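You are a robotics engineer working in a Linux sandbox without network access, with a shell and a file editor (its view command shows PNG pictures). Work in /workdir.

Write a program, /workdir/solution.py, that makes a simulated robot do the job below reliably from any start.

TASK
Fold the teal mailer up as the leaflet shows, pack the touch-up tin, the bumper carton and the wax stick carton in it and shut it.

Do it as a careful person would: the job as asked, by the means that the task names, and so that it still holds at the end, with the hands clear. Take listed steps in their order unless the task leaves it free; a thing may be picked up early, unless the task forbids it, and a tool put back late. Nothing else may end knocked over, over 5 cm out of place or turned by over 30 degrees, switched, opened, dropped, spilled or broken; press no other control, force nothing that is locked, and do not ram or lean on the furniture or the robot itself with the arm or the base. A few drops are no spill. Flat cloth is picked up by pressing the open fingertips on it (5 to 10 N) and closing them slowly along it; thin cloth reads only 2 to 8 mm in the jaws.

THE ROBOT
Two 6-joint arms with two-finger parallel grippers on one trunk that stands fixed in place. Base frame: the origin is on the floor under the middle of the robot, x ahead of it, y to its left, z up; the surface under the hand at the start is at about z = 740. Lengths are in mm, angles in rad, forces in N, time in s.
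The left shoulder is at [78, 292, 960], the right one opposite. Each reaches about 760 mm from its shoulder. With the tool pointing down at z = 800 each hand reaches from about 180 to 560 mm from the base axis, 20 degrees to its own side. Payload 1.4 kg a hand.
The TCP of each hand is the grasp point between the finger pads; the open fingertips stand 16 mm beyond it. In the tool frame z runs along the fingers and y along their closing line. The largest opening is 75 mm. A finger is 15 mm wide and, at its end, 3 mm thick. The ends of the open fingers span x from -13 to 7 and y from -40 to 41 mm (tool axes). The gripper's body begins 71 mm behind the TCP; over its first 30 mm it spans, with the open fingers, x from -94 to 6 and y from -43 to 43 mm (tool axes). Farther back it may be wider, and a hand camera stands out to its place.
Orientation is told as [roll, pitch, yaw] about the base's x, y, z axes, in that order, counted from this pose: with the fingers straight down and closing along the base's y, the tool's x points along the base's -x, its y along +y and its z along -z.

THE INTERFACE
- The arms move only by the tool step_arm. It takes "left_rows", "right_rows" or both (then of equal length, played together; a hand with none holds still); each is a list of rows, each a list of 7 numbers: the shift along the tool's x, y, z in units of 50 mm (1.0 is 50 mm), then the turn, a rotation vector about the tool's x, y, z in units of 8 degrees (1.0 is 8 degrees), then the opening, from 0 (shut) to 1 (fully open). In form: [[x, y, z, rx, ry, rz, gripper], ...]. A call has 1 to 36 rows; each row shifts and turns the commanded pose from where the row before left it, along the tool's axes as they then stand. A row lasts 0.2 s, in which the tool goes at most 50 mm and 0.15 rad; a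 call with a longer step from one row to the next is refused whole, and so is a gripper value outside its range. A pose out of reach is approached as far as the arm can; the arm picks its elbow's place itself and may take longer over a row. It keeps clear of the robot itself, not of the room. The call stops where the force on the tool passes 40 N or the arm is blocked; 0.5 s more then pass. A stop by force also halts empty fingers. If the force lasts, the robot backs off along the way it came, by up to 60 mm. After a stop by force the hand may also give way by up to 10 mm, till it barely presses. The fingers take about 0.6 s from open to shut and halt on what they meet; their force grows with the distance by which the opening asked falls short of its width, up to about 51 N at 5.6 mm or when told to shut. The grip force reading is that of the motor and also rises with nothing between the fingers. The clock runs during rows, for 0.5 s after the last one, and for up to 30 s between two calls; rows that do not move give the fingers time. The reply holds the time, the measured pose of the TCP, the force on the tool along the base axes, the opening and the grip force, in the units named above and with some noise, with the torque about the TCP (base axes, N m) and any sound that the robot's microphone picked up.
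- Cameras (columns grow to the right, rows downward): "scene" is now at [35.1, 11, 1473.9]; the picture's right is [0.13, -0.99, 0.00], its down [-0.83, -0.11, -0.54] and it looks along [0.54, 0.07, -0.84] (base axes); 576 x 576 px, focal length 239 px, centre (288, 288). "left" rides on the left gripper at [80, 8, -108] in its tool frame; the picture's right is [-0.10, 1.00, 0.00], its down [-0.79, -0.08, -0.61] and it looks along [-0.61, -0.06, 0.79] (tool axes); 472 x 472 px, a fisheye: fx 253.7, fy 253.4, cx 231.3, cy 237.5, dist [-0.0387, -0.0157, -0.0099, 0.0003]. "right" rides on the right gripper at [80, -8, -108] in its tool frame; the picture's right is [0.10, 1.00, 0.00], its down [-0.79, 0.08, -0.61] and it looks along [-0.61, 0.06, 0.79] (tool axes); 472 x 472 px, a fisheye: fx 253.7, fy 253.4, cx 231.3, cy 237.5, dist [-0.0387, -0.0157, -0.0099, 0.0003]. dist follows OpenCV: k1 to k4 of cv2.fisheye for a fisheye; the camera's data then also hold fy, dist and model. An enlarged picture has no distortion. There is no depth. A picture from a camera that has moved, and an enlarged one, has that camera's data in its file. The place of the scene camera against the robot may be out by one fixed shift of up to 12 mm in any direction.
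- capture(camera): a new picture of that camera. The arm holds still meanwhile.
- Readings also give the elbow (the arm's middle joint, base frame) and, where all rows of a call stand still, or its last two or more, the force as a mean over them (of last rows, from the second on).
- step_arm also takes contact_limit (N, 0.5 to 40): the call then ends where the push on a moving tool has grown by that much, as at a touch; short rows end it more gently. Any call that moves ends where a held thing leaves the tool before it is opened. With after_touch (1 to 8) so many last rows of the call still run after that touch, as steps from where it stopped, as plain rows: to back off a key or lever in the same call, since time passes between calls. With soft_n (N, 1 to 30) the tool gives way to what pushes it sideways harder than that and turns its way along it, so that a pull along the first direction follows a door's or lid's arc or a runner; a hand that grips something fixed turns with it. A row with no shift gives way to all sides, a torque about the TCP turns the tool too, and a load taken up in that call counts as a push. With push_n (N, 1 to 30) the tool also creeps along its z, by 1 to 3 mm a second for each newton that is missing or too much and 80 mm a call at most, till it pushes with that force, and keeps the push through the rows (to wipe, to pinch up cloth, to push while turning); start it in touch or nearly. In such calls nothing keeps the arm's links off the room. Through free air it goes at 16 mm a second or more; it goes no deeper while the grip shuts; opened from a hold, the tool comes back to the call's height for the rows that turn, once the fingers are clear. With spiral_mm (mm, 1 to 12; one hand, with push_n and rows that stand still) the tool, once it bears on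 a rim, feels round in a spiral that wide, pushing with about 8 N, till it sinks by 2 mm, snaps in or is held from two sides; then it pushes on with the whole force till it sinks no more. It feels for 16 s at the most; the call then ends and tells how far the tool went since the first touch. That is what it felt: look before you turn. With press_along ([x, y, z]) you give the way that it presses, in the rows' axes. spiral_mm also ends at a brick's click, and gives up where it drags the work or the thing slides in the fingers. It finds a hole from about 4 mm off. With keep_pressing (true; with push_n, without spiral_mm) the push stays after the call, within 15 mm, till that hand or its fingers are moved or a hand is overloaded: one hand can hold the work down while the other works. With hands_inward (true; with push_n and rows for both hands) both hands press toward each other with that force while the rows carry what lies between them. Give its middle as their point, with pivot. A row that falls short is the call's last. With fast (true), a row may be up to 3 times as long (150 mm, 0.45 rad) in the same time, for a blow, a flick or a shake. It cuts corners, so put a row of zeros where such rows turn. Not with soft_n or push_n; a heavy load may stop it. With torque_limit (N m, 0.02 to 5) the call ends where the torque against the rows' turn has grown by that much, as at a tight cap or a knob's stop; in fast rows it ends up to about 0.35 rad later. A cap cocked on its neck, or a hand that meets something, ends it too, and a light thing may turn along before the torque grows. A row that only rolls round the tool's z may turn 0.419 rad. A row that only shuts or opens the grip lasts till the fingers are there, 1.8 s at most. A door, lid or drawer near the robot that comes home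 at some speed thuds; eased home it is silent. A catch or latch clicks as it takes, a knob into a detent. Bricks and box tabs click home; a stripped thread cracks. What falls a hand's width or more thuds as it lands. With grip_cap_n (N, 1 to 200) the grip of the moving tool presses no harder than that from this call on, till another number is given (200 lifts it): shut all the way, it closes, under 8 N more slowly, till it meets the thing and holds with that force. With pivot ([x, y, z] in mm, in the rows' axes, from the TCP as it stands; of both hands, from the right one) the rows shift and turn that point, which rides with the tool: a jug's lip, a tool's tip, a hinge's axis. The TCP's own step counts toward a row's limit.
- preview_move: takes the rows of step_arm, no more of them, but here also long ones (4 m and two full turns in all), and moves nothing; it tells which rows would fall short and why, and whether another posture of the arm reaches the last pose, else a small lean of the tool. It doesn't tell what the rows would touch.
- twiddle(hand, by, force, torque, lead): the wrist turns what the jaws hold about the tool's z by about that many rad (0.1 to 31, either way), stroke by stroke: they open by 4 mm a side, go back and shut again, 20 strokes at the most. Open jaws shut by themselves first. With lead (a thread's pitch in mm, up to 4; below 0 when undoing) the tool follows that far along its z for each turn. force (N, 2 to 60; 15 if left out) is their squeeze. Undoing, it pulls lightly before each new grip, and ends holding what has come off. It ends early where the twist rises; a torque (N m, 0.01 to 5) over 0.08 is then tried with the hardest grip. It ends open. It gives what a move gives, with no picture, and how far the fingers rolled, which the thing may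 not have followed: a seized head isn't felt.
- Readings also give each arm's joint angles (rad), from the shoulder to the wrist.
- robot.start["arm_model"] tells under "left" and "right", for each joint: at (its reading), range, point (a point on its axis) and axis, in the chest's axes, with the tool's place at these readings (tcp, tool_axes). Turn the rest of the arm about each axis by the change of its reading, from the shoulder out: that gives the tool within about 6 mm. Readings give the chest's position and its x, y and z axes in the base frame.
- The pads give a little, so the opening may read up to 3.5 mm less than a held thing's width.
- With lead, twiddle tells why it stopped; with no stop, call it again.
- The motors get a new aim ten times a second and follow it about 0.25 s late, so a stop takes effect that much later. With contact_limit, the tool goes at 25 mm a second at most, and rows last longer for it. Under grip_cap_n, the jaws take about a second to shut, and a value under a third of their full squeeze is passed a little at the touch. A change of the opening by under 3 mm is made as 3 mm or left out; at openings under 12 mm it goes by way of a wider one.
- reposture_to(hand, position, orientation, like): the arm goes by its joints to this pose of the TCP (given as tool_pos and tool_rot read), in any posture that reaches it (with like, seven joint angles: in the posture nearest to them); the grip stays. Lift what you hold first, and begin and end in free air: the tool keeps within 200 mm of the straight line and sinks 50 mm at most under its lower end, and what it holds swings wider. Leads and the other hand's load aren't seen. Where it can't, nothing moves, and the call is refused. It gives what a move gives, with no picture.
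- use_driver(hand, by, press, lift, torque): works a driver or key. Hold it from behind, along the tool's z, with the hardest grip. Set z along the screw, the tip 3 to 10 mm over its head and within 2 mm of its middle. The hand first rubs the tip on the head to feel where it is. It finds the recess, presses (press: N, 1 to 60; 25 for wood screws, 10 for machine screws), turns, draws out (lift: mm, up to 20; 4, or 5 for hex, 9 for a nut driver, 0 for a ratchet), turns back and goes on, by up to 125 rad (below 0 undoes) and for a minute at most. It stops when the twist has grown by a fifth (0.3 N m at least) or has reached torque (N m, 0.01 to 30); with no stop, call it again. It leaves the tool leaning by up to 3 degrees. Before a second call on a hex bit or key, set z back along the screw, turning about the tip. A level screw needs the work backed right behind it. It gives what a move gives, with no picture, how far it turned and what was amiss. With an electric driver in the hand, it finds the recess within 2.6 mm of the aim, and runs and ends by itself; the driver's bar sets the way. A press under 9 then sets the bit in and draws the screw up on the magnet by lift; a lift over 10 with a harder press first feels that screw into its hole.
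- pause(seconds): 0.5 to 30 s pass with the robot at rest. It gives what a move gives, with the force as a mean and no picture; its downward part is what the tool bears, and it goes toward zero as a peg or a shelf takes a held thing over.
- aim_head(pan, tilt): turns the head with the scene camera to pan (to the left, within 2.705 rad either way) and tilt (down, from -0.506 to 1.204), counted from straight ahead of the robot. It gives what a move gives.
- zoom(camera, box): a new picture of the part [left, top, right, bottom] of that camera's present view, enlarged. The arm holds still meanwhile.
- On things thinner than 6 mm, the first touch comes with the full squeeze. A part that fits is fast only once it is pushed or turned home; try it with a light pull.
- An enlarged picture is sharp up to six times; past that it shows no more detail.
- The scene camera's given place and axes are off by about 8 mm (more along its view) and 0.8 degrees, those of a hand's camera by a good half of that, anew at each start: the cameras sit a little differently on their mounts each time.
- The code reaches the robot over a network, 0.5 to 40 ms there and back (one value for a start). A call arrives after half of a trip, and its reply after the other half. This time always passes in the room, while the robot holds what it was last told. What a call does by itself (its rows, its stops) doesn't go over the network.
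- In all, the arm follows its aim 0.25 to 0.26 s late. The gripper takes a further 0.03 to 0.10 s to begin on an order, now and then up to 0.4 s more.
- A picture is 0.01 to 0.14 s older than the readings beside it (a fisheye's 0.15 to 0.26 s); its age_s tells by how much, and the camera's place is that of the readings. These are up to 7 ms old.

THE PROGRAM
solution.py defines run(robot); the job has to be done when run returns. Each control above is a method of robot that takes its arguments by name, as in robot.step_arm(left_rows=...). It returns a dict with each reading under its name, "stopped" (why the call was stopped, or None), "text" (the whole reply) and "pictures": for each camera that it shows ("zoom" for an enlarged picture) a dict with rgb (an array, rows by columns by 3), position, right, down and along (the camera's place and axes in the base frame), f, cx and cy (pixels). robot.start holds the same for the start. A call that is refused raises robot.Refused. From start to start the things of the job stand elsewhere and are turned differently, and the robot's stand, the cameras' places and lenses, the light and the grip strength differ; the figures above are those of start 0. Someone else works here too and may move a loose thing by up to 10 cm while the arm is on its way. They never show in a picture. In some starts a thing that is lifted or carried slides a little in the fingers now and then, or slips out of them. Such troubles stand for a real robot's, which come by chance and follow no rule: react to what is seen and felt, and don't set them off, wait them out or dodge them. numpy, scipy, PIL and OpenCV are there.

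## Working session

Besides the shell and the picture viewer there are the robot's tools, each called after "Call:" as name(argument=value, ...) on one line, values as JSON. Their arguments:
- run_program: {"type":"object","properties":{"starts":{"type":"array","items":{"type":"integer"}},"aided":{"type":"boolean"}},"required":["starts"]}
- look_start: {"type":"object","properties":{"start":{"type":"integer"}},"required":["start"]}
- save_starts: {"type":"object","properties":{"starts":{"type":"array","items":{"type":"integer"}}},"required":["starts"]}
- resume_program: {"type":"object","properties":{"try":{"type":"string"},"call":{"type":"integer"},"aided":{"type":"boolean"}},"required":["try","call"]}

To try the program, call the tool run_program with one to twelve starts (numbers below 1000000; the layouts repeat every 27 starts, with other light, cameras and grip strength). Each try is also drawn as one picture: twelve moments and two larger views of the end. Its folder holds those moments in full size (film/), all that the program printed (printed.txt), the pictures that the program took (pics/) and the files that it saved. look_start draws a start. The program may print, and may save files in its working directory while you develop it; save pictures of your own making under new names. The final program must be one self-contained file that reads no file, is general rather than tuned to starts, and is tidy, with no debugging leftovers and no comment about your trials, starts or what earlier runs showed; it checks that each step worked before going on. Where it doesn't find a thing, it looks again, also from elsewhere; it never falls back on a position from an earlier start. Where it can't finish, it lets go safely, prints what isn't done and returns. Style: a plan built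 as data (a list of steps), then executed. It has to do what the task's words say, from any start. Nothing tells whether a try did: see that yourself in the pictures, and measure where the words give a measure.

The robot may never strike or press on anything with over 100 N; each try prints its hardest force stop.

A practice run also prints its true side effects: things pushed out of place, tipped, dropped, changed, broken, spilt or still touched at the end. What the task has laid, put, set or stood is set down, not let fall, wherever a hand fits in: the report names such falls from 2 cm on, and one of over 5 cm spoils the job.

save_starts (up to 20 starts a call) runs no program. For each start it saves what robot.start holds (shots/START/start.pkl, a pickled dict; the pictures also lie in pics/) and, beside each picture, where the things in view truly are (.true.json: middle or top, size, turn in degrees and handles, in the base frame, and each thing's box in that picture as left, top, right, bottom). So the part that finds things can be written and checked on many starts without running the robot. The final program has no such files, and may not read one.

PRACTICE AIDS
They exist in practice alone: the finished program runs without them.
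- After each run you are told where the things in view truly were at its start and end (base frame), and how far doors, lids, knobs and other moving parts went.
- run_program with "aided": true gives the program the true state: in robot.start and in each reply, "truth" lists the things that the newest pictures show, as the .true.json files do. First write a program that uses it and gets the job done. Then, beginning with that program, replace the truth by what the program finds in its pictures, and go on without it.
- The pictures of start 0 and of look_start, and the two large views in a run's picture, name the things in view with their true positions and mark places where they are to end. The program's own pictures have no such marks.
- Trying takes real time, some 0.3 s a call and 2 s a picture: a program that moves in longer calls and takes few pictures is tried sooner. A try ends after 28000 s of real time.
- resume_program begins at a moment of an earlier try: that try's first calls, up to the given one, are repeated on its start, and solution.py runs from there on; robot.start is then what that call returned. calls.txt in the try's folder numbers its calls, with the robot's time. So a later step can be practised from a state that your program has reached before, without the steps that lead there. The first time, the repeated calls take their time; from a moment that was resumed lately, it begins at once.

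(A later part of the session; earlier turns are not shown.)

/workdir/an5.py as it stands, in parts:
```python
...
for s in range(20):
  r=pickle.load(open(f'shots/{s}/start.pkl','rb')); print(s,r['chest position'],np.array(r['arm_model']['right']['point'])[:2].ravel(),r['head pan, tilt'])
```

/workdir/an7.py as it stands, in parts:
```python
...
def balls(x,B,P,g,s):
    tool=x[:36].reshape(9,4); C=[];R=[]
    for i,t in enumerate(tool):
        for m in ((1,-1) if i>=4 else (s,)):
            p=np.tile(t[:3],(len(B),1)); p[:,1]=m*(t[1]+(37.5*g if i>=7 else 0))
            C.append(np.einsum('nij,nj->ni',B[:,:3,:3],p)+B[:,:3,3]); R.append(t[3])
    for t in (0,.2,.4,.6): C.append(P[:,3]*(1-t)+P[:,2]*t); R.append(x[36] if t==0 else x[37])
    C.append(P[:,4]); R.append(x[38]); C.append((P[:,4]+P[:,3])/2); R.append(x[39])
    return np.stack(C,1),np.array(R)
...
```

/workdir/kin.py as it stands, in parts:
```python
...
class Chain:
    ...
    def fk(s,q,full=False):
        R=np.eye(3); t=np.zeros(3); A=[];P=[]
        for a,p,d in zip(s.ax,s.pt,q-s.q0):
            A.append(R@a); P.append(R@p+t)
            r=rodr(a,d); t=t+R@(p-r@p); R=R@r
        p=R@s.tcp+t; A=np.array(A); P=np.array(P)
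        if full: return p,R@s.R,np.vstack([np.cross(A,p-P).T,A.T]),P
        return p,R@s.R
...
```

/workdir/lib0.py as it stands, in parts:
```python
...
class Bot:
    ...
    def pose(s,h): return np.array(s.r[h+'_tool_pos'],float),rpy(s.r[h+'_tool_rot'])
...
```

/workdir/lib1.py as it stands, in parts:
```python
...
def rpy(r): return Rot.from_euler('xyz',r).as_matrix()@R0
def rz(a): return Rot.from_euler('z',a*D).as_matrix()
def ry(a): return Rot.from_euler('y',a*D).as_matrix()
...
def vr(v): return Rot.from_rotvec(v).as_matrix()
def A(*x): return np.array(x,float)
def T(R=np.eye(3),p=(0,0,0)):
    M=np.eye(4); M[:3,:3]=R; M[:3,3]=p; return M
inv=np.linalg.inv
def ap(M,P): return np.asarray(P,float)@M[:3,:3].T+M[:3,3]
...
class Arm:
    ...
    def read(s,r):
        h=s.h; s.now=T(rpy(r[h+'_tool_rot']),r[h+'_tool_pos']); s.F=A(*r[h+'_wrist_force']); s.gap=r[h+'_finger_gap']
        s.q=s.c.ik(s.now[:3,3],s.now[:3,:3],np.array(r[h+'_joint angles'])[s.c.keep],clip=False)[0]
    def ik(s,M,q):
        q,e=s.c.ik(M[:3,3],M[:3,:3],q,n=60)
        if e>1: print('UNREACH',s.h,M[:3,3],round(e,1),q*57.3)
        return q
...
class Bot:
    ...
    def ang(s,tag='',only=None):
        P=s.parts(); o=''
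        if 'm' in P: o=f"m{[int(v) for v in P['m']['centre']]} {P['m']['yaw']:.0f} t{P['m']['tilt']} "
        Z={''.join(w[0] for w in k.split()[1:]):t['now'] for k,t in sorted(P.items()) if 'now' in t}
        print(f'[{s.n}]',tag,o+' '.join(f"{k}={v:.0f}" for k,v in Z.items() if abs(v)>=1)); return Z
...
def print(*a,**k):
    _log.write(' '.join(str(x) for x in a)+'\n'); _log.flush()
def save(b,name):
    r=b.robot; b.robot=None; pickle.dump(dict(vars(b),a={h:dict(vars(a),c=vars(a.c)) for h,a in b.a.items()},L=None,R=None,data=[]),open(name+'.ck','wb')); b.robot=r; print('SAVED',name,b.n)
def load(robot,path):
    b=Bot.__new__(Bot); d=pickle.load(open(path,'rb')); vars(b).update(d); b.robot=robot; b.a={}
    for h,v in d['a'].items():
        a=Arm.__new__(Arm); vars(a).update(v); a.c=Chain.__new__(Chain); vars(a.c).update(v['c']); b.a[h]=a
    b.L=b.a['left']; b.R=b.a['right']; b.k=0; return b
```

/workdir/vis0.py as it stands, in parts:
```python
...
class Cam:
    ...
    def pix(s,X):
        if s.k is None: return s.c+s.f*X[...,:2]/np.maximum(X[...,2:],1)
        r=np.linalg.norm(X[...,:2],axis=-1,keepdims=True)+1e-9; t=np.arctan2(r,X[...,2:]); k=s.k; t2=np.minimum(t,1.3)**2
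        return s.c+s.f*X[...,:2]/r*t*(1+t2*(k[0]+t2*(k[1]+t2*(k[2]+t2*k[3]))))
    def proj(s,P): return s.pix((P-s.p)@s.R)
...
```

View /tmp/a.png

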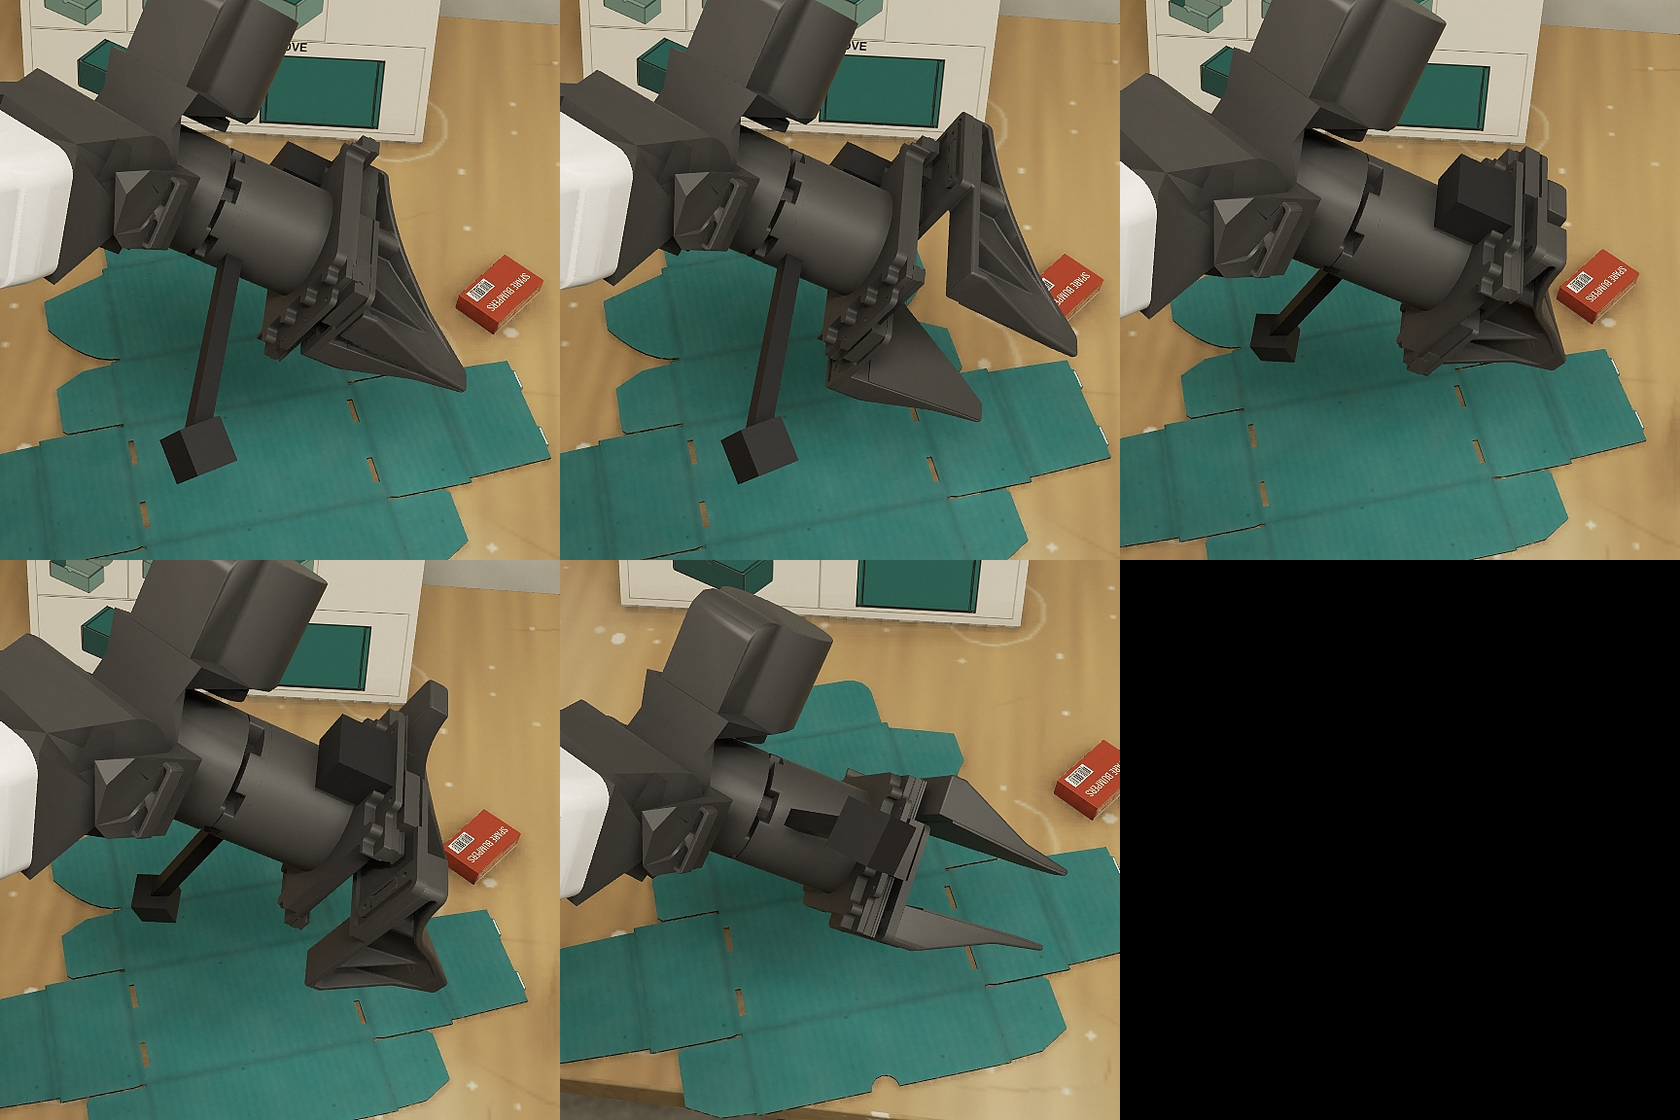

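```bash
cd /workdir; cat > card.py <<'EOF'
def _mirror(P): return [(-u,v) for u,v in P[::-1]]
def _both(P): return P+_mirror(P)
# name: (parent, point on the crease, direction from the crease into the panel, outline in the flat blank)
PANELS={'base':(None,(0,0),(0,1),_both([(103.4,-56.4),(103.4,56.5)])),
 'front':('base',(0,-56.4),(0,-1),[(0,-114.5)]+_both([(6,-116),(10,-120),(11,-125.3),(100,-125.3),(100,-56.4)])),
 'back':('base',(0,56.5),(0,1),_both([(100,56.5),(100,125.5)])),
 'lid':('back',(0,125.5),(0,1),_both([(92.4,125.5),(92.4,235)])),
 'tuck':('lid',(0,235),(0,1),_both([(88,235),(88,276),(86,285.5),(81,292.5),(74,296.5),(66,298)]))}
for _s,_n in((1,'right'),(-1,'left')):
    for _k,_p,_u,_o in(('front ear','front',100,[(100,-123.5),(129,-121.5),(153,-107),(153,-64),(149.5,-60.3),(100,-60.3)]),
            ('back ear','back',100,[(100,60.3),(149.5,60.3),(153,64),(153,107),(129,121.5),(100,123.5)]),
            ('outer','base',103.4,[(103.4,-57),(110,-58),(172.2,-58),(172.2,58),(110,58),(103.4,57)]),
            ('top',_n+' outer',172.2,[(172.2,-56),(179.2,-54),(179.2,54),(172.2,56)]),
            ('inner',_n+' top',179.2,[(179.2,-54),(247.5,-51),(247.5,-42),(251,-40),(251,-20),(247.5,-18),(247.5,18),(251,20),(251,40),(247.5,42),(247.5,51),(179.2,54)]),
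            ('wing','lid',92.4,[(92.4,128),(100,128.8),(110,132.6),(120,138.3),(130,146.8),(140,157.5),(152.5,174),(152.5,207.5),(92.4,229)])):
        PANELS[_n+' '+_k]=(_p,(_s*_u,0),(_s,0),_o if _s>0 else _mirror(_o))
MID=1.35
def fold(ang):
    """pose of each panel in the mailer frame: maps flat points (u,v,0 = middle of the card)"""
    X={}
    for n,(p,o,d,_) in PANELS.items():
        if p is None: X[n]=T(p=(0,0,MID)); continue
        R=vr(A(d[1],-d[0],0)*ang.get(n,0)*D); o=A(*o,0); X[n]=X[p]@T(R,o-R@o)
    return X
def short(name):
    return name.replace('teal mailer ','').replace('wall top','top').replace(' wall','').replace('lid wing','wing').replace(' flap','')
EOF
cat > geo.py <<'EOF'
import pickle,itertools
exec(open('/workdir/kin.py').read()+open('/workdir/vis0.py').read()+open('/workdir/lib1.py').read().split("_log=")[0]+open('/workdir/card.py').read())
from scipy.spatial import ConvexHull
def boxp(x,y,z): return np.array(list(itertools.product(x,y,z)),float)
def cyl(a,b,r,n=8):
    a=A(*a);b=A(*b);d=(b-a)/np.linalg.norm(b-a);e=np.cross(d,A(.3,.5,.8));e/=np.linalg.norm(e);f=np.cross(d,e)
    return np.array([p+r*(np.cos(t)*e+np.sin(t)*f) for p in(a,b) for t in np.arange(n)*2*np.pi/n])
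def handparts(h,gap):
    s=1 if h=='left' else -1; o={}
    for m,n in((1,'f+'),(-1,'f-')):
        sec=[boxp(x,(0,t),(z,)) for x,t,z in(((-4,2),3,16),((-30,4),10,-28),((-62,5),24,-57))]
        for k in(0,1): o[n+str(k)]=(np.vstack(sec[k:k+2])+A(0,gap/2,0))*A(1,m,1)
        o[n+'2']=(boxp((-82,5),(0,24),(-57,-71))+A(0,gap/2,0))*A(1,m,1)
    o['rail']=boxp((-88,3),(-43,43),(-68,-88)); o['motor']=cyl((-43.5,0,-88),(-43.5,0,-190),29); o['lump']=boxp((-94,-65),(-13,13),(-85,-112))
    o['stalk']=cyl((-20,0,-132),(85,8*s,-118),6,4); o['cam']=boxp((-12,12),(-12,12),(-24,0))@ry(-37.7).T+A(80,8*s,-108)
    return o
START=pickle.load(open('/workdir/shots/0/start.pkl','rb')); ARMS={h:Arm(h,START) for h in HANDS}
def armparts(h,M,gap,q=None):
    """M: tool pose in the base frame"""
    a=ARMS[h]; e=0
    if q is None: q,e=a.c.ik(M[:3,3],M[:3,:3],a.q,n=80)
    o={k:ap(M,v) for k,v in handparts(h,gap).items()}; p,R,J,P=a.c.fk(q,True); P=P+(M[:3,3]-p); ax=J[3:].T
    w=ap(M,(-43.5,0,-185)); o['wrist']=cyl(w+ax[4]*32,w+ax[4]*85,32) if (w-P[3])@ax[4]<0 else cyl(w-ax[4]*32,w-ax[4]*85,32)
    o['wrist2']=cyl(w-ax[4]*45,w+ax[4]*45,25); o['pitch']=cyl(P[3]-ax[3]*33,P[3]+ax[3]*33,33); o['fore']=cyl(P[2],P[3],30)
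    return o,q,e,P
def _grid():
    G={}
    for n,(p,o,d,P) in PANELS.items():
        P=np.array(P,np.float32); g=np.array([(u,v) for u in np.arange(P[:,0].min(),P[:,0].max(),5) for v in np.arange(P[:,1].min(),P[:,1].max(),5) if cv2.pointPolygonTest(P,(float(u),float(v)),False)>0]).reshape(-1,2)
        e=np.vstack([np.linspace(a,b,int(np.linalg.norm(a-b)/2)+2) for a,b in zip(P,np.roll(P,1,0))]); g=np.vstack([g,e]); G[n]=np.c_[g,np.zeros(len(g))]
    return G
GRID=_grid()
def clearance(parts,M,ang,lim=8):
    X=fold(ang); o={}
    for k,V in parts.items():
        E=ConvexHull(V).equations; lo=V.min(0)-lim-2; hi=V.max(0)+lim+2
        if V[:,2].min()-740<lim and k[0]+k[-1]!='f0': o[k,'table']=V[:,2].min()-740
        for n,G in GRID.items():
            P=ap(M@X[n],G); P=P[((P>lo)&(P<hi)).all(1)]
            if len(P):
                d=(P@E[:,:3].T+E[:,3]).max(1).min()-MID
                if d<lim: o[k,n]=d
    return o
_bx=np.load('/workdir/balls.npy')
def balls(h,M,gap,P):
    C=[];R=[]; s=1 if h=='left' else -1
    for i,t in enumerate(_bx[:36].reshape(9,4)):
        if t[3]<0: continue
        for m in((1,-1) if i>=4 else (s,)): C.append(ap(M,(t[0],m*(t[1]+(gap/2 if i>=7 else 0)),t[2]))); R.append(t[3])
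    for t in(0,.2,.4,.6): C.append(P[3]*(1-t)+P[2]*t); R.append(_bx[36] if t==0 else _bx[37])
    return np.array(C+[P[4],(P[4]+P[3])/2]),np.array(R+[_bx[38],_bx[39]])
def selfgap(B):
    o={}
    for h,(C,R) in B.items():
        dx=C[:,0]-168; dz=C[:,2]-860; o['body '+h[0]]=(np.where((dx>0)&(dz>0),np.hypot(dx,dz),np.maximum(dx,dz))-R).min()
    if len(B)==2:
        (C,R),(E,S)=B.values(); o['arms']=(np.linalg.norm(C[:,None]-E,axis=2)-R[:,None]-S).min()
    return o
def faces(M,ang,hands):
    F=[]
    if M is not None:
        for n,X in fold(ang).items(): F.append((ap(M@X,np.c_[PANELS[n][3],np.zeros(len(PANELS[n][3]))]),(40,190,170),True))
    for h,parts in hands.items():
        for k,V in parts.items():
            for t in ConvexHull(V).simplices: F.append((V[t],(220,130,90) if h=='right' else (120,140,230),False))
    return F
def draw(F,c,az,el,half=220,S=400,text=''):
    w=-A(np.cos(az*D)*np.cos(el*D),np.sin(az*D)*np.cos(el*D),np.sin(el*D)); r=A(-np.sin(az*D),np.cos(az*D),0); R=np.array([r,np.cross(w,r),w])
    img=np.full((S,S,3),245,np.uint8); Z=np.full((S,S),1e9); yy,xx=np.mgrid[:S,:S]
    for V,col,edge in F:
        Q=(V-c)@R.T*S/2/half+A(S/2,S/2,0); n=np.cross(Q-Q.mean(0),np.roll(Q,1,0)-Q.mean(0)).sum(0); n/=np.linalg.norm(n)+1e-9
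        m=np.zeros((S,S),np.uint8); pts=np.round(Q[:,:2]).astype(np.int32); cv2.fillPoly(m,[pts],1)
        if edge: cv2.polylines(m,[pts],True,2)
        i=np.nonzero(m); z=np.clip(Q[0,2]-((xx[i]-Q[0,0])*n[0]+(yy[i]-Q[0,1])*n[1])/(n[2]+1e-9),Q[:,2].min(),Q[:,2].max())-(m[i]==2)
        k=z<Z[i]; i=(i[0][k],i[1][k]); Z[i]=z[k]; img[i]=np.where((m[i]==2)[:,None],20,A(*col)*(.45+.55*abs(n@A(.35,.45,.82))))
    cv2.putText(img,text,(3,14),0,.45,(0,0,0)); return img
def sheet(imgs,cols,path='/tmp/a.png'):
    imgs=list(imgs); imgs+=[np.zeros_like(imgs[0])]*(-len(imgs)%cols)
    Image.fromarray(np.vstack([np.hstack(imgs[i:i+cols]) for i in range(0,len(imgs),cols)])).save(path)
EOF
cat > an8.py <<'EOF'
from geo import *
o=[]
for k in (2,4,5):
    d=pickle.load(open(f'runs/022_start0/v0{k}.pkl','rb')); c=Cam(d['pic']); r=d['r']; a=ARMS['left']; a.read(r)
    parts,q,e,P=armparts('left',a.now,a.gap,a.q); im=d['pic']['rgb'].copy(); im=(255*(im/255)**.6).astype(np.uint8)
    for n,V in parts.items():
        p=c.proj(V)+A(*eval(__import__('sys').argv[1])); cv2.polylines(im,[cv2.convexHull(p.astype(np.int32))],True,(255,0,0) if n[0]=='f' else (0,0,255),1)
    o.append(im)
sheet(o,3)
EOF
python3 an8.py 0,0
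```

```text
(no output)
```

View /tmp/a.png

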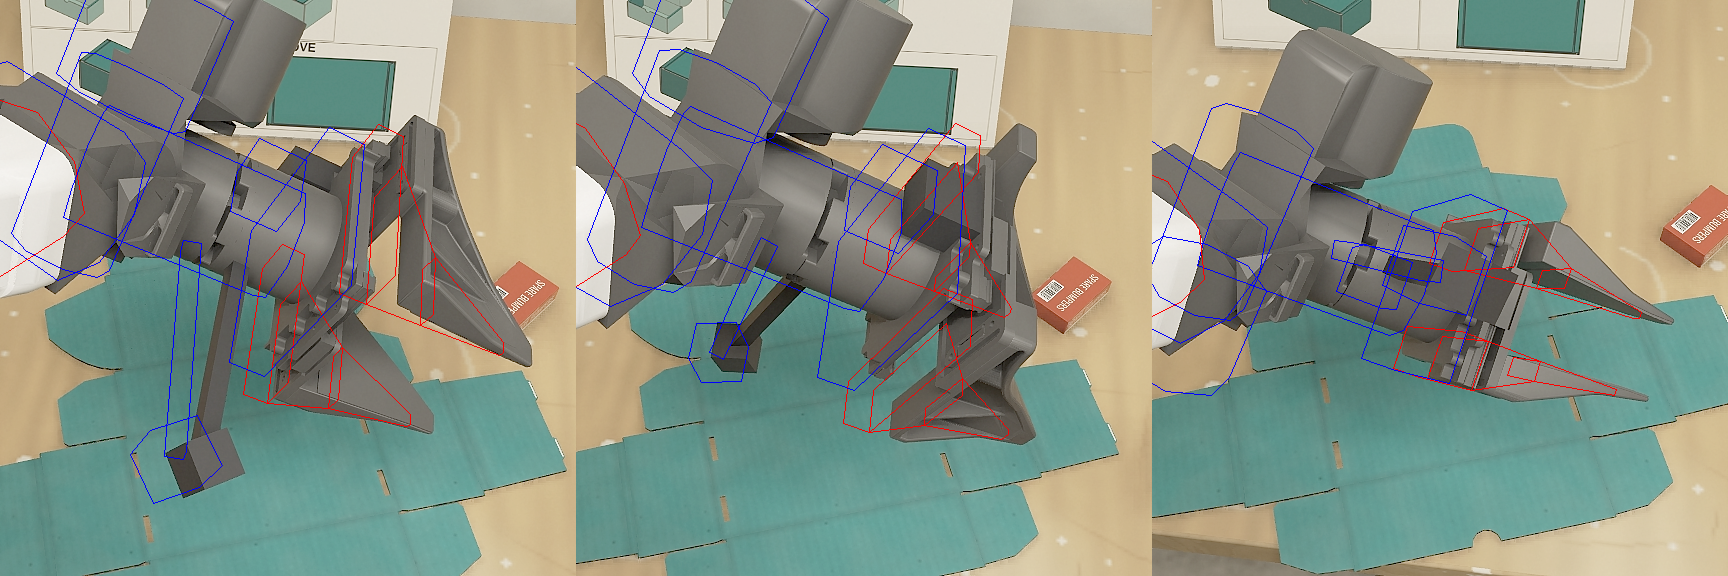

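```bash
cd /workdir; sed -i "s/o\['wrist'\]=cyl(w+ax\[4\]\*32,w+ax\[4\]\*85,32) if (w-P\[3\])@ax\[4\]<0 else cyl(w-ax\[4\]\*32,w-ax\[4\]\*85,32)/sg=1 if (w-P[3])@ax[4]>0 else -1; w2=w+M[:3,2]*6; o['wrist']=cyl(w2+ax[4]*32*sg,w2+ax[4]*92*sg,36)/" geo.py
cat > an9.py <<'EOF'
from geo import *
o=[]
for s in range(20):
    c=Cam(pickle.load(open(f'shots/{s}/start.pkl','rb'))['pictures']['scene'])
    X,Y=np.meshgrid(np.arange(1000,100,-3.),np.arange(600,-600,-3.),indexing='ij'); p=c.proj(np.stack([X,Y,X*0+740],-1)).astype(np.float32)
    im=cv2.remap(c.pic['rgb'],p[...,0],p[...,1],cv2.INTER_LINEAR)
    for x in(200,400,600,800): im[(1000-x)//3,::4]=(0,0,255)
    im[::4,200]=(0,0,255); cv2.putText(im,str(s),(3,16),0,.6,(255,0,0),2); o.append(im)
sheet(o,5)
EOF
python3 an9.py
```

```text
(no output)
```

View /tmp/a.png

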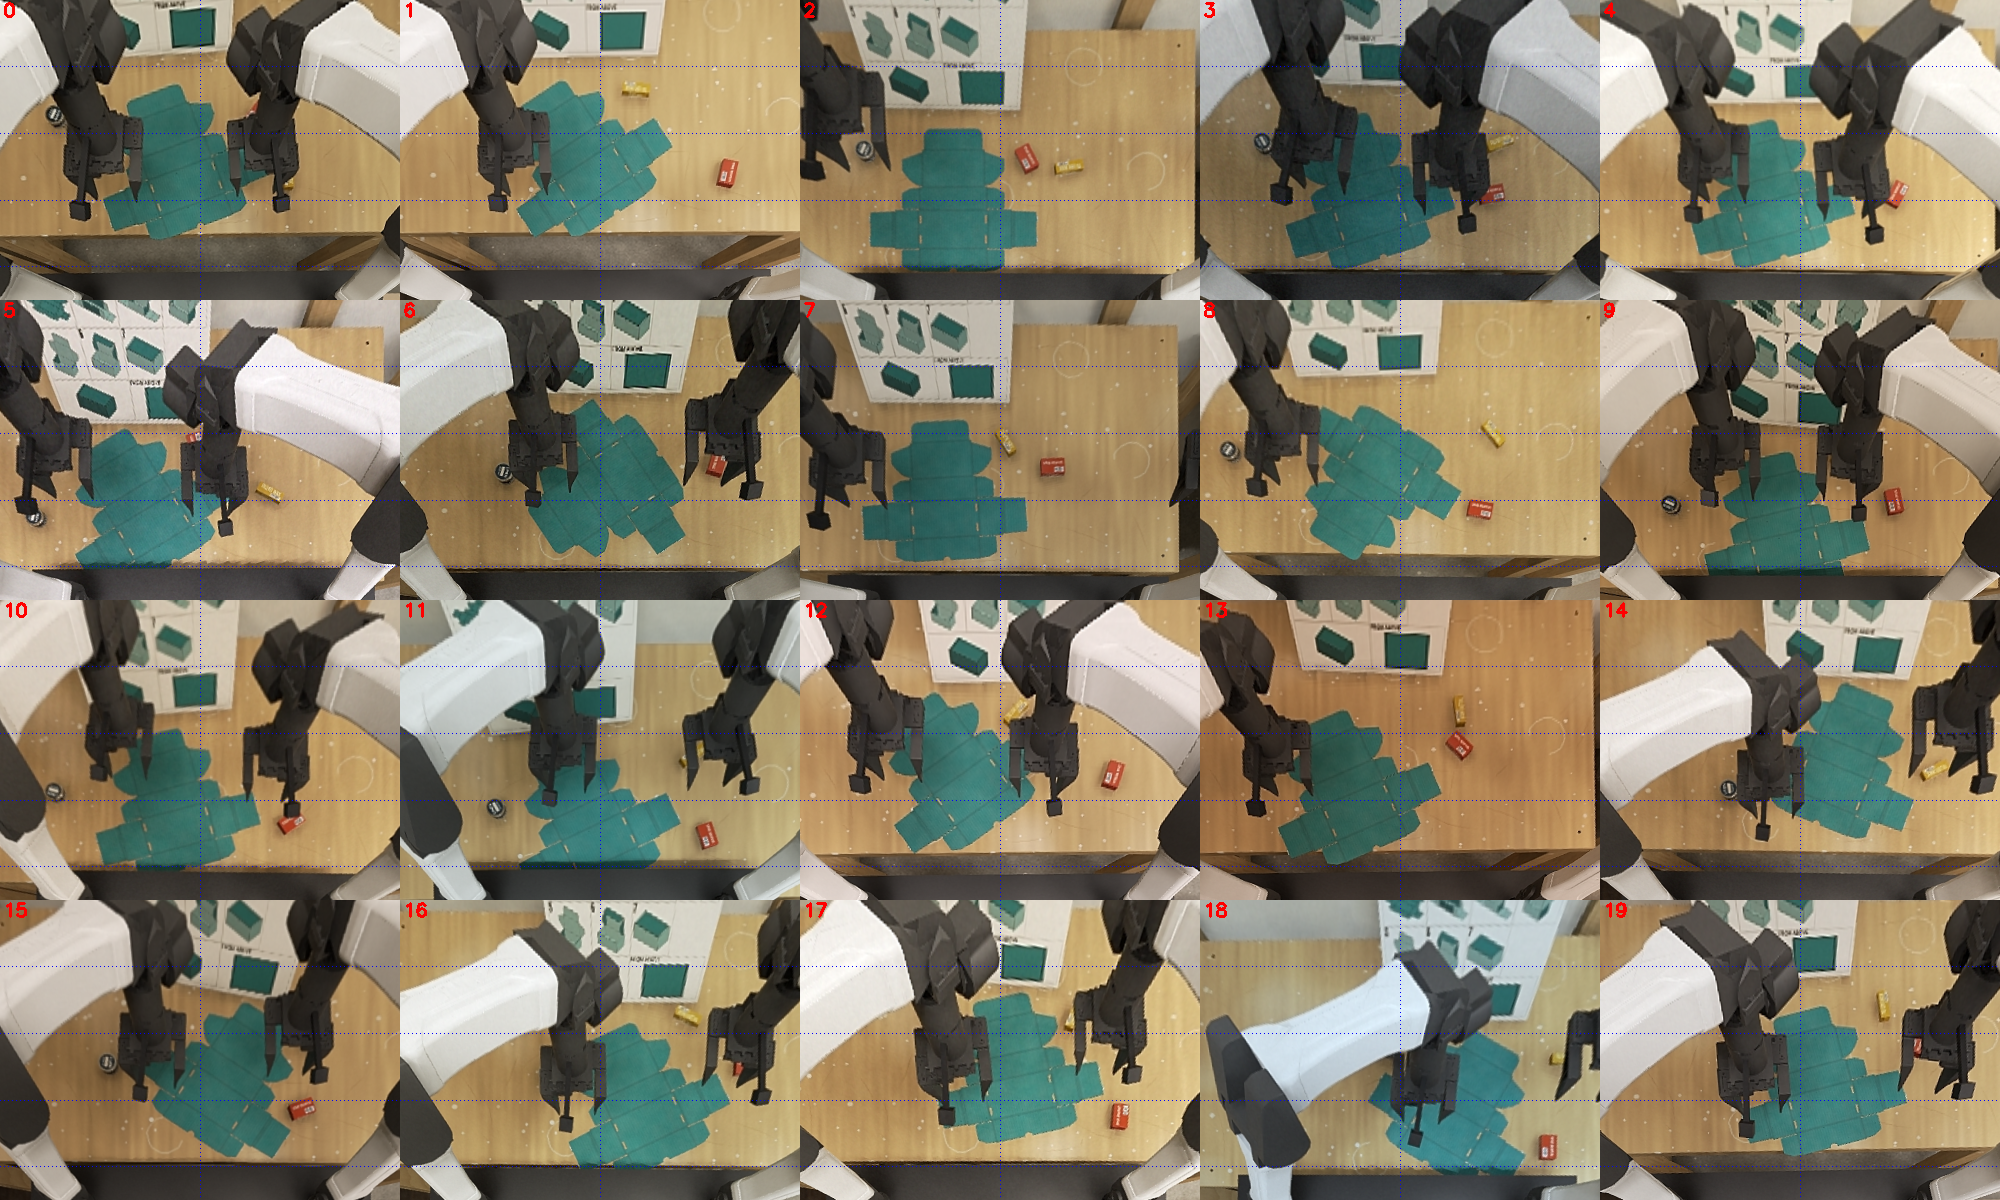

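```bash
cd /workdir
cat > track.py <<'EOF'
from scipy.ndimage import map_coordinates
NAMES=list(PANELS); HINGES=NAMES[1:]
def _line(n):
    while n!='base': yield n; n=PANELS[n][0]
MOVES=np.array([[h in _line(n) for h in HINGES] for n in NAMES])
def _rim(step=4):
    rows=[]; maps=[]
    for k,(n,(par,o,d,P)) in enumerate(PANELS.items()):
        P=np.array(P,float); m=np.zeros((620,620),np.uint8); cv2.fillPoly(m,[np.round((P+310)*8).astype(np.int32)],1,shift=3); maps.append(m)
        loops=[(P,1)]+[(np.array([(su*95,sv*18),(su*100,sv*18),(su*100,sv*42),(su*95,sv*42)],float),-1) for su in(1,-1) for sv in(1,-1) if n=='base']
        for Q,sg in loops:
            sg*=np.sign(np.sum(Q[:,0]*np.roll(Q[:,1],-1)-Q[:,1]*np.roll(Q[:,0],-1)))
            for a,b in zip(Q,np.roll(Q,-1,0)):
                L=np.linalg.norm(b-a)
                if L<6: continue
                t=(b-a)/L; c=max(1,int((L-3)/step))
                for s in (np.arange(c)+.5)/c*(L-3)+1.5:
                    p=a+t*s
                    if n.endswith('inner') and abs(p[0])>246 and 16<abs(p[1])<44: continue
                    rows.append([k,*p,0,sg*t[1],-sg*t[0],0])
    rows=np.array(rows); return rows[:,0].astype(int),rows[:,1:4],rows[:,4:],np.array(maps)
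RIM_K,RIM_P,RIM_N,RASTER=_rim()
def hits(X,P):
    """for rays from the camera through the points P: the share of the way at which each panel is met (inf: missed)"""
    Y=inv(X); o=Y[:,None,:3,3]; d=np.einsum('kij,nj->kni',Y[:,:3,:3],P); t=-o[...,2]/(d[...,2]+1e-12)
    uv=np.clip(o[...,:2]+t[...,None]*d[...,:2]+310.5,0,619).astype(int)
    return np.where((RASTER[np.arange(len(X))[:,None],uv[...,1],uv[...,0]]>0)&(t>0),t,np.inf)
class View:
    def __init__(s,pic,hulls=()):
        s.cam=Cam(pic); s.pose=T(s.cam.R,s.cam.p); s.rgb=pic['rgb']
        x=cv2.GaussianBlur(s.rgb.astype(np.float32),(0,0),0.7); s.chroma=x[...,1]-x[...,0]; s.hue=s.chroma/(x[...,1]+x[...,0]+10)
        s.teal=np.clip((s.hue-.05)/.2,0,1); m=np.ones(s.hue.shape,np.uint8)
        if s.cam.k is not None: m[:]=0; cv2.circle(m,tuple(int(c) for c in s.cam.c),int(s.cam.f[0]*1.02),1,-1)
        robot=np.zeros_like(m)
        for V in hulls:
            V=ap(inv(s.pose),V); V=np.vstack([V,(V[:,None]+V[None]).reshape(-1,3)/2]); V=V[V[:,2]>15]
            if len(V)>2: cv2.fillConvexPoly(robot,cv2.convexHull(np.clip(s.cam.pix(V),-3000,3000).astype(np.int32)),1)
        grey=((s.hue>-.05)&(s.hue<.14)|(x.max(2)<14)).astype(np.uint8); grey=cv2.morphologyEx(grey,cv2.MORPH_OPEN,np.ones((5,5)))
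        s.free=(m>0)&(cv2.dilate(grey&cv2.dilate(robot,np.ones((25,25))),np.ones((7,7)))==0)
    def at(s,img,q,fill=0): return map_coordinates(img,[q[...,1]-.5,q[...,0]-.5],order=1,cval=fill)
    def open(s,q):
        i=np.floor(q).astype(int); H,W=s.free.shape
        return (i[...,0]>2)&(i[...,0]<W-3)&(i[...,1]>2)&(i[...,1]<H-3)&s.free[np.clip(i[...,1],0,H-1),np.clip(i[...,0],0,W-1)]
    def rim(s,G,ang,keep=None):
        """the edge points of the card that should show: index, place in the camera, pixel, outward normal in the picture, whether card lies beyond"""
        X=G@np.array(list(fold(ang).values())); i=np.arange(len(RIM_K)) if keep is None else np.nonzero(keep)[0]; Y=X[RIM_K[i]]
        side=-np.sign(np.sum(Y[:,:3,2]*Y[:,:3,3],1))
        P=np.einsum('nij,nj->ni',Y[:,:3,:3],RIM_P[i])+Y[:,:3,3]+Y[:,:3,2]*side[:,None]*MID; N=np.einsum('nij,nj->ni',Y[:,:3,:3],RIM_N[i])
        q=s.cam.pix(P); t=s.cam.pix(P+np.cross(Y[:,:3,2],N)*.1)-q; n=np.c_[t[:,1],-t[:,0]]; n/=np.linalg.norm(n,axis=1)[:,None]+1e-12
        n*=np.sign(np.sum(n*(s.cam.pix(P+N*.1)-q),1))[:,None]
        dist=np.linalg.norm(P,axis=1); H=hits(X,P); H[RIM_K[i],np.arange(len(i))]=np.inf
        ok=((1-H.min(0))*dist<2)&(P[:,2]>.3*dist)
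        facing=-np.sum(N*P,1)/dist; step=N+P/dist[:,None]*facing[:,None]; step/=np.linalg.norm(step,axis=1)[:,None]+1e-9
        behind=hits(X,P+step*(dist*3.5/s.cam.f[0])[:,None]).min(0)<np.inf
        ok&=~behind|(CUT[i]&(facing*2*MID*s.cam.f[0]/dist>1.2))
        return i[ok],P[ok],q[ok],n[ok],behind[ok],X
    def contrast(s,q,n,w=2.5):
        a=s.at(s.chroma,q-n*w); b=s.at(s.chroma,q+n*w)
        return np.clip((a-b)/(np.abs(a)+6),0,1)*s.at(s.teal,q-n*w)
    def score(s,G,ang,keep=None,slack=(0,)):
        i,P,q,n,_,_=s.rim(G,ang,keep); o=s.open(q)
        return np.max([s.contrast(q+n*d,n) for d in slack],0)[o].sum(),o.sum()
    def match(s,q,n,w):
        d=np.arange(-w-2.5,w+2.51,.5); S=q[:,None]+d[None,:,None]*n[:,None]; g=s.at(s.chroma,S); t=s.at(s.teal,S); j=np.arange(5,len(d)-5)
        drop=np.clip((g[:,j-4]-g[:,j+4])/(np.abs(g[:,j-4])+6),0,1)*t[:,j-5]*s.open(S[:,j]); slope=g[:,j-1]-g[:,j+1]
        peak=(slope>=g[:,j-2]-g[:,j])&(slope>=g[:,j]-g[:,j+2])&(slope>1)
        c=drop*peak*(drop>.3)*(1-.5*np.abs(d[j])/w); k=j[c.argmax(1)]; r=np.arange(len(q))
        shift=(g[r,k]-(g[r,k-4]+g[r,k+4])/2)/np.maximum(g[r,k-1]-g[r,k+1],1e-3)
        return d[k]+np.clip(shift,-1,1),c.max(1)>0
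def _cut():
    c=np.ones(len(RIM_K),bool); out=np.round(RIM_P[:,:2]+RIM_N[:,:2]*1.6+310).astype(int); slot=(RIM_K==0)&(np.abs(RIM_P[:,0])<101)&(np.abs(RIM_P[:,1])<45)
    return slot|~RASTER[:,out[:,1],out[:,0]].any(0)
CUT=_cut()
def refine(views,ang,loose,widths=(20,12,8,5,3,3),shift=10,tilt=3):
    """views: [(view, mailer in the camera)]; loose: how many degrees each crease may differ from ang"""
    a0=np.array([ang.get(h,0) for h in HINGES],float); a=a0.copy(); sig=np.array([loose.get(h,.01) for h in HINGES])*D
    G=[g for v,g in views]; m=len(a); nv=len(views); prior=np.r_[1/sig**2,np.tile([1/shift**2]*3+[1/(tilt*D)**2]*3,nv)]; x=np.zeros(m+6*nv)
    for w in widths:
        Js=[];rs=[]; seen=np.zeros(len(NAMES)); found=[]
        for k,(v,_) in enumerate(views):
            i,P,q,n,behind,X=v.rim(G[k],dict(zip(HINGES,a))); o=v.open(q); seen+=np.bincount(RIM_K[i[o]],minlength=len(NAMES))
            d,ok=v.match(q,n,w); i,P,q,n,d=i[ok],P[ok],q[ok],n[ok],d[ok]
            g=np.stack([np.sum((v.cam.pix(P+e*.1)-q)*n,1)/.1 for e in np.eye(3)],1); J=np.zeros((len(i),len(x)))
            J[:,m+6*k:m+6*k+6]=np.c_[g,np.cross(P,g)]
            for j,h in enumerate(HINGES):
                _,o,e,_=PANELS[h]; J[:,j]=MOVES[RIM_K[i],j]*(np.cross(P-ap(X[j+1],(*o,0)),g)@(X[j+1][:3,:3]@A(e[1],-e[0],0)))
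            Js.append(J); rs.append(d); found.append(RIM_K[i])
        J=np.vstack(Js); r=np.concatenate(rs); dx=np.zeros(len(x))
        for it in range(5):
            wt=1/(1+((r-J@dx)/max(w/4,.8)/(2 if it==0 else 1))**2)**(1 if w>4 else 2)/max(w/2,1.5)**2
            Hs=J.T@(J*wt[:,None])+np.diag(prior); dx=np.linalg.solve(Hs,J.T@(wt*r)-prior*x)
        x+=dx; a=a0+x[:m]/D; G=[T(vr(dx[m+6*k+3:m+6*k+6]),dx[m+6*k:m+6*k+3])@G[k] for k in range(nv)]
    good=np.abs(r-J@dx)<1.3
    return dict(G=G,ang=dict(zip(HINGES,a)),sure=dict(zip(HINGES,np.sqrt(np.diag(inv(Hs))[:m])/D)),seen=dict(zip(NAMES,seen)),
        good=dict(zip(NAMES,np.bincount(np.concatenate(found)[good],minlength=len(NAMES)))),share=good.sum()/max(seen.sum(),1),count=good.sum())
def scan(v,G,ang,h,angles):
    keep=MOVES[RIM_K,HINGES.index(h)]; S=np.array([v.score(G,dict(ang,**{h:a}),keep,(-2,0,2)) for a in angles])
    return S[:,0]-.35*S[:,1]
EOF
cat >> geo.py <<'EOF'
exec(open('/workdir/track.py').read())
def hulls_of(r):
    o=[]
    for h,a in ARMS.items():
        a.read(r); o+=[v for k,v in armparts(h,a.now,a.gap,a.q)[0].items()]
    return o
def truth_of(truth):
    P={t['name']:t for t in truth}; m=P.get('teal mailer')
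    return m and T(rz(m['yaw']),[*m['centre'][:2],740]),{short(k):t['now'] for k,t in P.items() if 'now' in t}
def overlay(v,G,ang,k=1):
    im=(255*(v.rgb/255)**.75).astype(np.uint8); im[~v.free]//=2; im=cv2.resize(im,None,fx=k,fy=k); i,P,q,n,b,X=v.rim(G,ang); d,ok=v.match(q,n,3)
    for p,g,o in zip(q,ok&(abs(d)<1.3),v.open(q)):
        if o: cv2.circle(im,tuple((p*k).astype(int)),1,(255,255,0) if g else (255,0,0),-1)
    return im
EOF
cat > an10.py <<'EOF'
from geo import *
import sys
o=[]
for f in sys.argv[1:]:
    d=pickle.load(open(f,'rb')); t=time.time(); v=View(d['pic'],hulls_of(d['r'])); M,ang=truth_of(d['truth'])
    r=refine([(v,inv(v.pose)@M)],{k:x+(5 if x>5 else 0) for k,x in ang.items()},{h:(8 if ang.get(h,0)>5 else 1.5) for h in HINGES})
    print(f[-22:],round(time.time()-t,2),r['count'],round(r['share'],2),{k:(round(r['ang'][k],1),x) for k,x in ang.items() if x>5},(inv(M)@v.pose@r['G'][0])[:3,3])
    o.append(overlay(v,r['G'][0],r['ang']))
sheet(o,3)
EOF
python3 an10.py runs/017_start0/v0[2-5].pkl runs/018_start0/v0[12].pkl
```

```text
uns/017_start0/v02.pkl 0.08 278 0.85 {} [2.8 6.4 9.3]
uns/017_start0/v03.pkl 0.08 271 0.91 {'right outer': (np.float64(15.1), 15.8)} [5.3 6.7 8.2]
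uns/017_start0/v04.pkl 0.08 210 0.87 {'right outer': (np.float64(122.7), 122.7)} [-2.2 -1.5  6.3]
uns/017_start0/v05.pkl 0.08 228 0.81 {'right outer': (np.float64(71.2), 70.8)} [2.1 6.4 7.1]
uns/018_start0/v01.pkl 0.08 203 0.84 {'right outer': (np.float64(142.5), 142.3)} [-4.1 -1.3  5.4]
uns/018_start0/v02.pkl 0.08 172 0.84 {'right outer': (np.float64(82.5), 83.0)} [-0.9  1.6  6.6]
```

View /tmp/a.png

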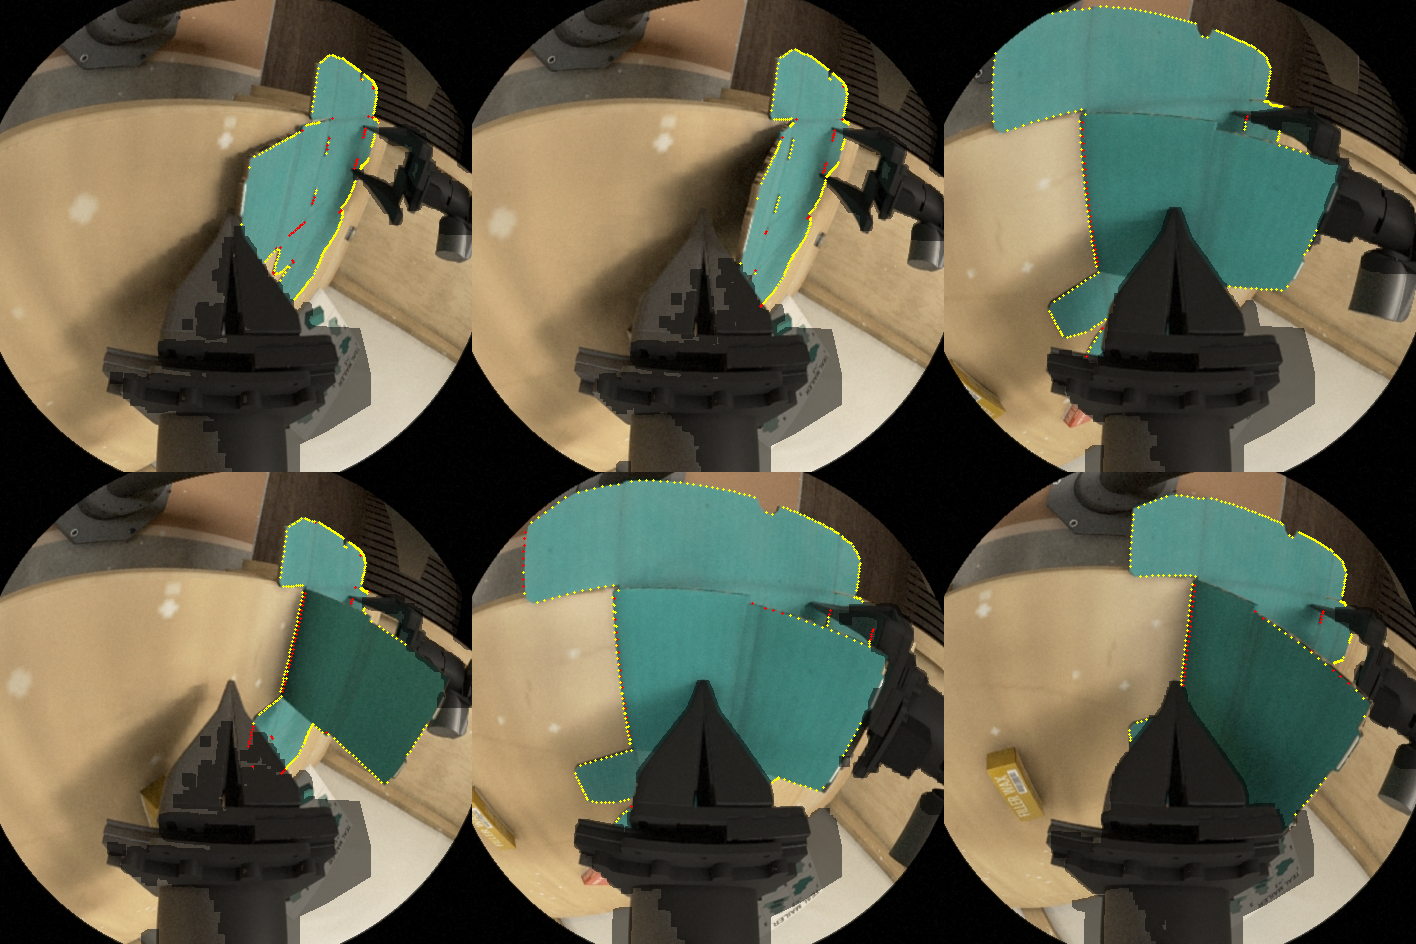

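```bash
cd /workdir; cat > an11.py <<'EOF'
from geo import *
o=[]
for s in (0,3,8,13,18):
  r=pickle.load(open(f'shots/{s}/start.pkl','rb'))
  for h in HANDS:
    c=Cam(r['pictures'][h]); W=T(rpy(r[h+'_tool_rot']),r[h+'_tool_pos']); E=inv(W)@T(c.R,c.p)
    print(s,h,E[:3,3],(E[:3,:3].T.ravel()*100),c.f,c.c,r[h+'_finger_gap'])
    if s in(0,8,18):
      k=4; im=cv2.resize((255*(c.pic['rgb'][170:300,130:340]/255)**.6).astype(np.uint8),None,fx=k,fy=k,interpolation=cv2.INTER_CUBIC)
      for n,V in handparts(h,75).items():
        if n[0]=='f' and n[-1]=='0':
            for p in (c.proj(ap(W,V))-(130,170))*k: cv2.circle(im,tuple(p.astype(int)),2,(255,0,0),-1)
      o.append(im)
sheet(o,2)
EOF
python3 an11.py
```

```text
0 left [  80.3    7.1 -107.7] [ -9.5  99.5  -0.2 -78.7  -7.6 -61.3 -61.   -5.7  79. ] [253.7 253.4] [231.3 237.5] 75.0
0 right [  79.8   -7.8 -107.8] [  9.9  99.5  -0.2 -78.7   7.7 -61.2 -60.9   6.3  79.1] [253.7 253.4] [231.3 237.5] 75.0
3 left [  80.     8.3 -107.6] [ -9.6  99.5   0.  -78.7  -7.6 -61.2 -60.9  -5.9  79.1] [253.7 253.4] [231.3 237.5] 74.9
3 right [  79.5   -7.9 -108.1] [  9.8  99.5  -0.  -78.7   7.8 -61.3 -61.    6.   79. ] [253.7 253.4] [231.3 237.5] 74.9
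8 left [  80.3    8.6 -107.4] [ -9.6  99.5  -0.1 -78.7  -7.7 -61.2 -61.   -5.8  79.1] [253.7 253.4] [231.3 237.5] 74.9
8 right [  77.6   -7.7 -105.6] [  9.9  99.5  -0.2 -78.7   7.8 -61.2 -60.9   6.2  79.1] [253.7 253.4] [231.3 237.5] 74.9
13 left [  79.3    8.2 -107.4] [ -9.7  99.5   0.  -78.7  -7.7 -61.2 -60.9  -6.   79.1] [253.7 253.4] [231.3 237.5] 75.2
13 right [  79.7   -8.  -108.2] [  9.8  99.5  -0.  -78.7   7.8 -61.2 -60.9   6.   79.1] [253.7 253.4] [231.3 237.5] 75.2
18 left [  80.2    8.2 -107.4] [ -9.8  99.5   0.  -78.7  -7.7 -61.2 -60.9  -6.   79.1] [253.7 253.4] [231.3 237.5] 75.0
18 right [  79.9   -7.7 -108.1] [  9.8  99.5   0.1 -78.7   7.8 -61.3 -61.    5.9  79. ] [253.7 253.4] [231.3 237.5] 75.0
```

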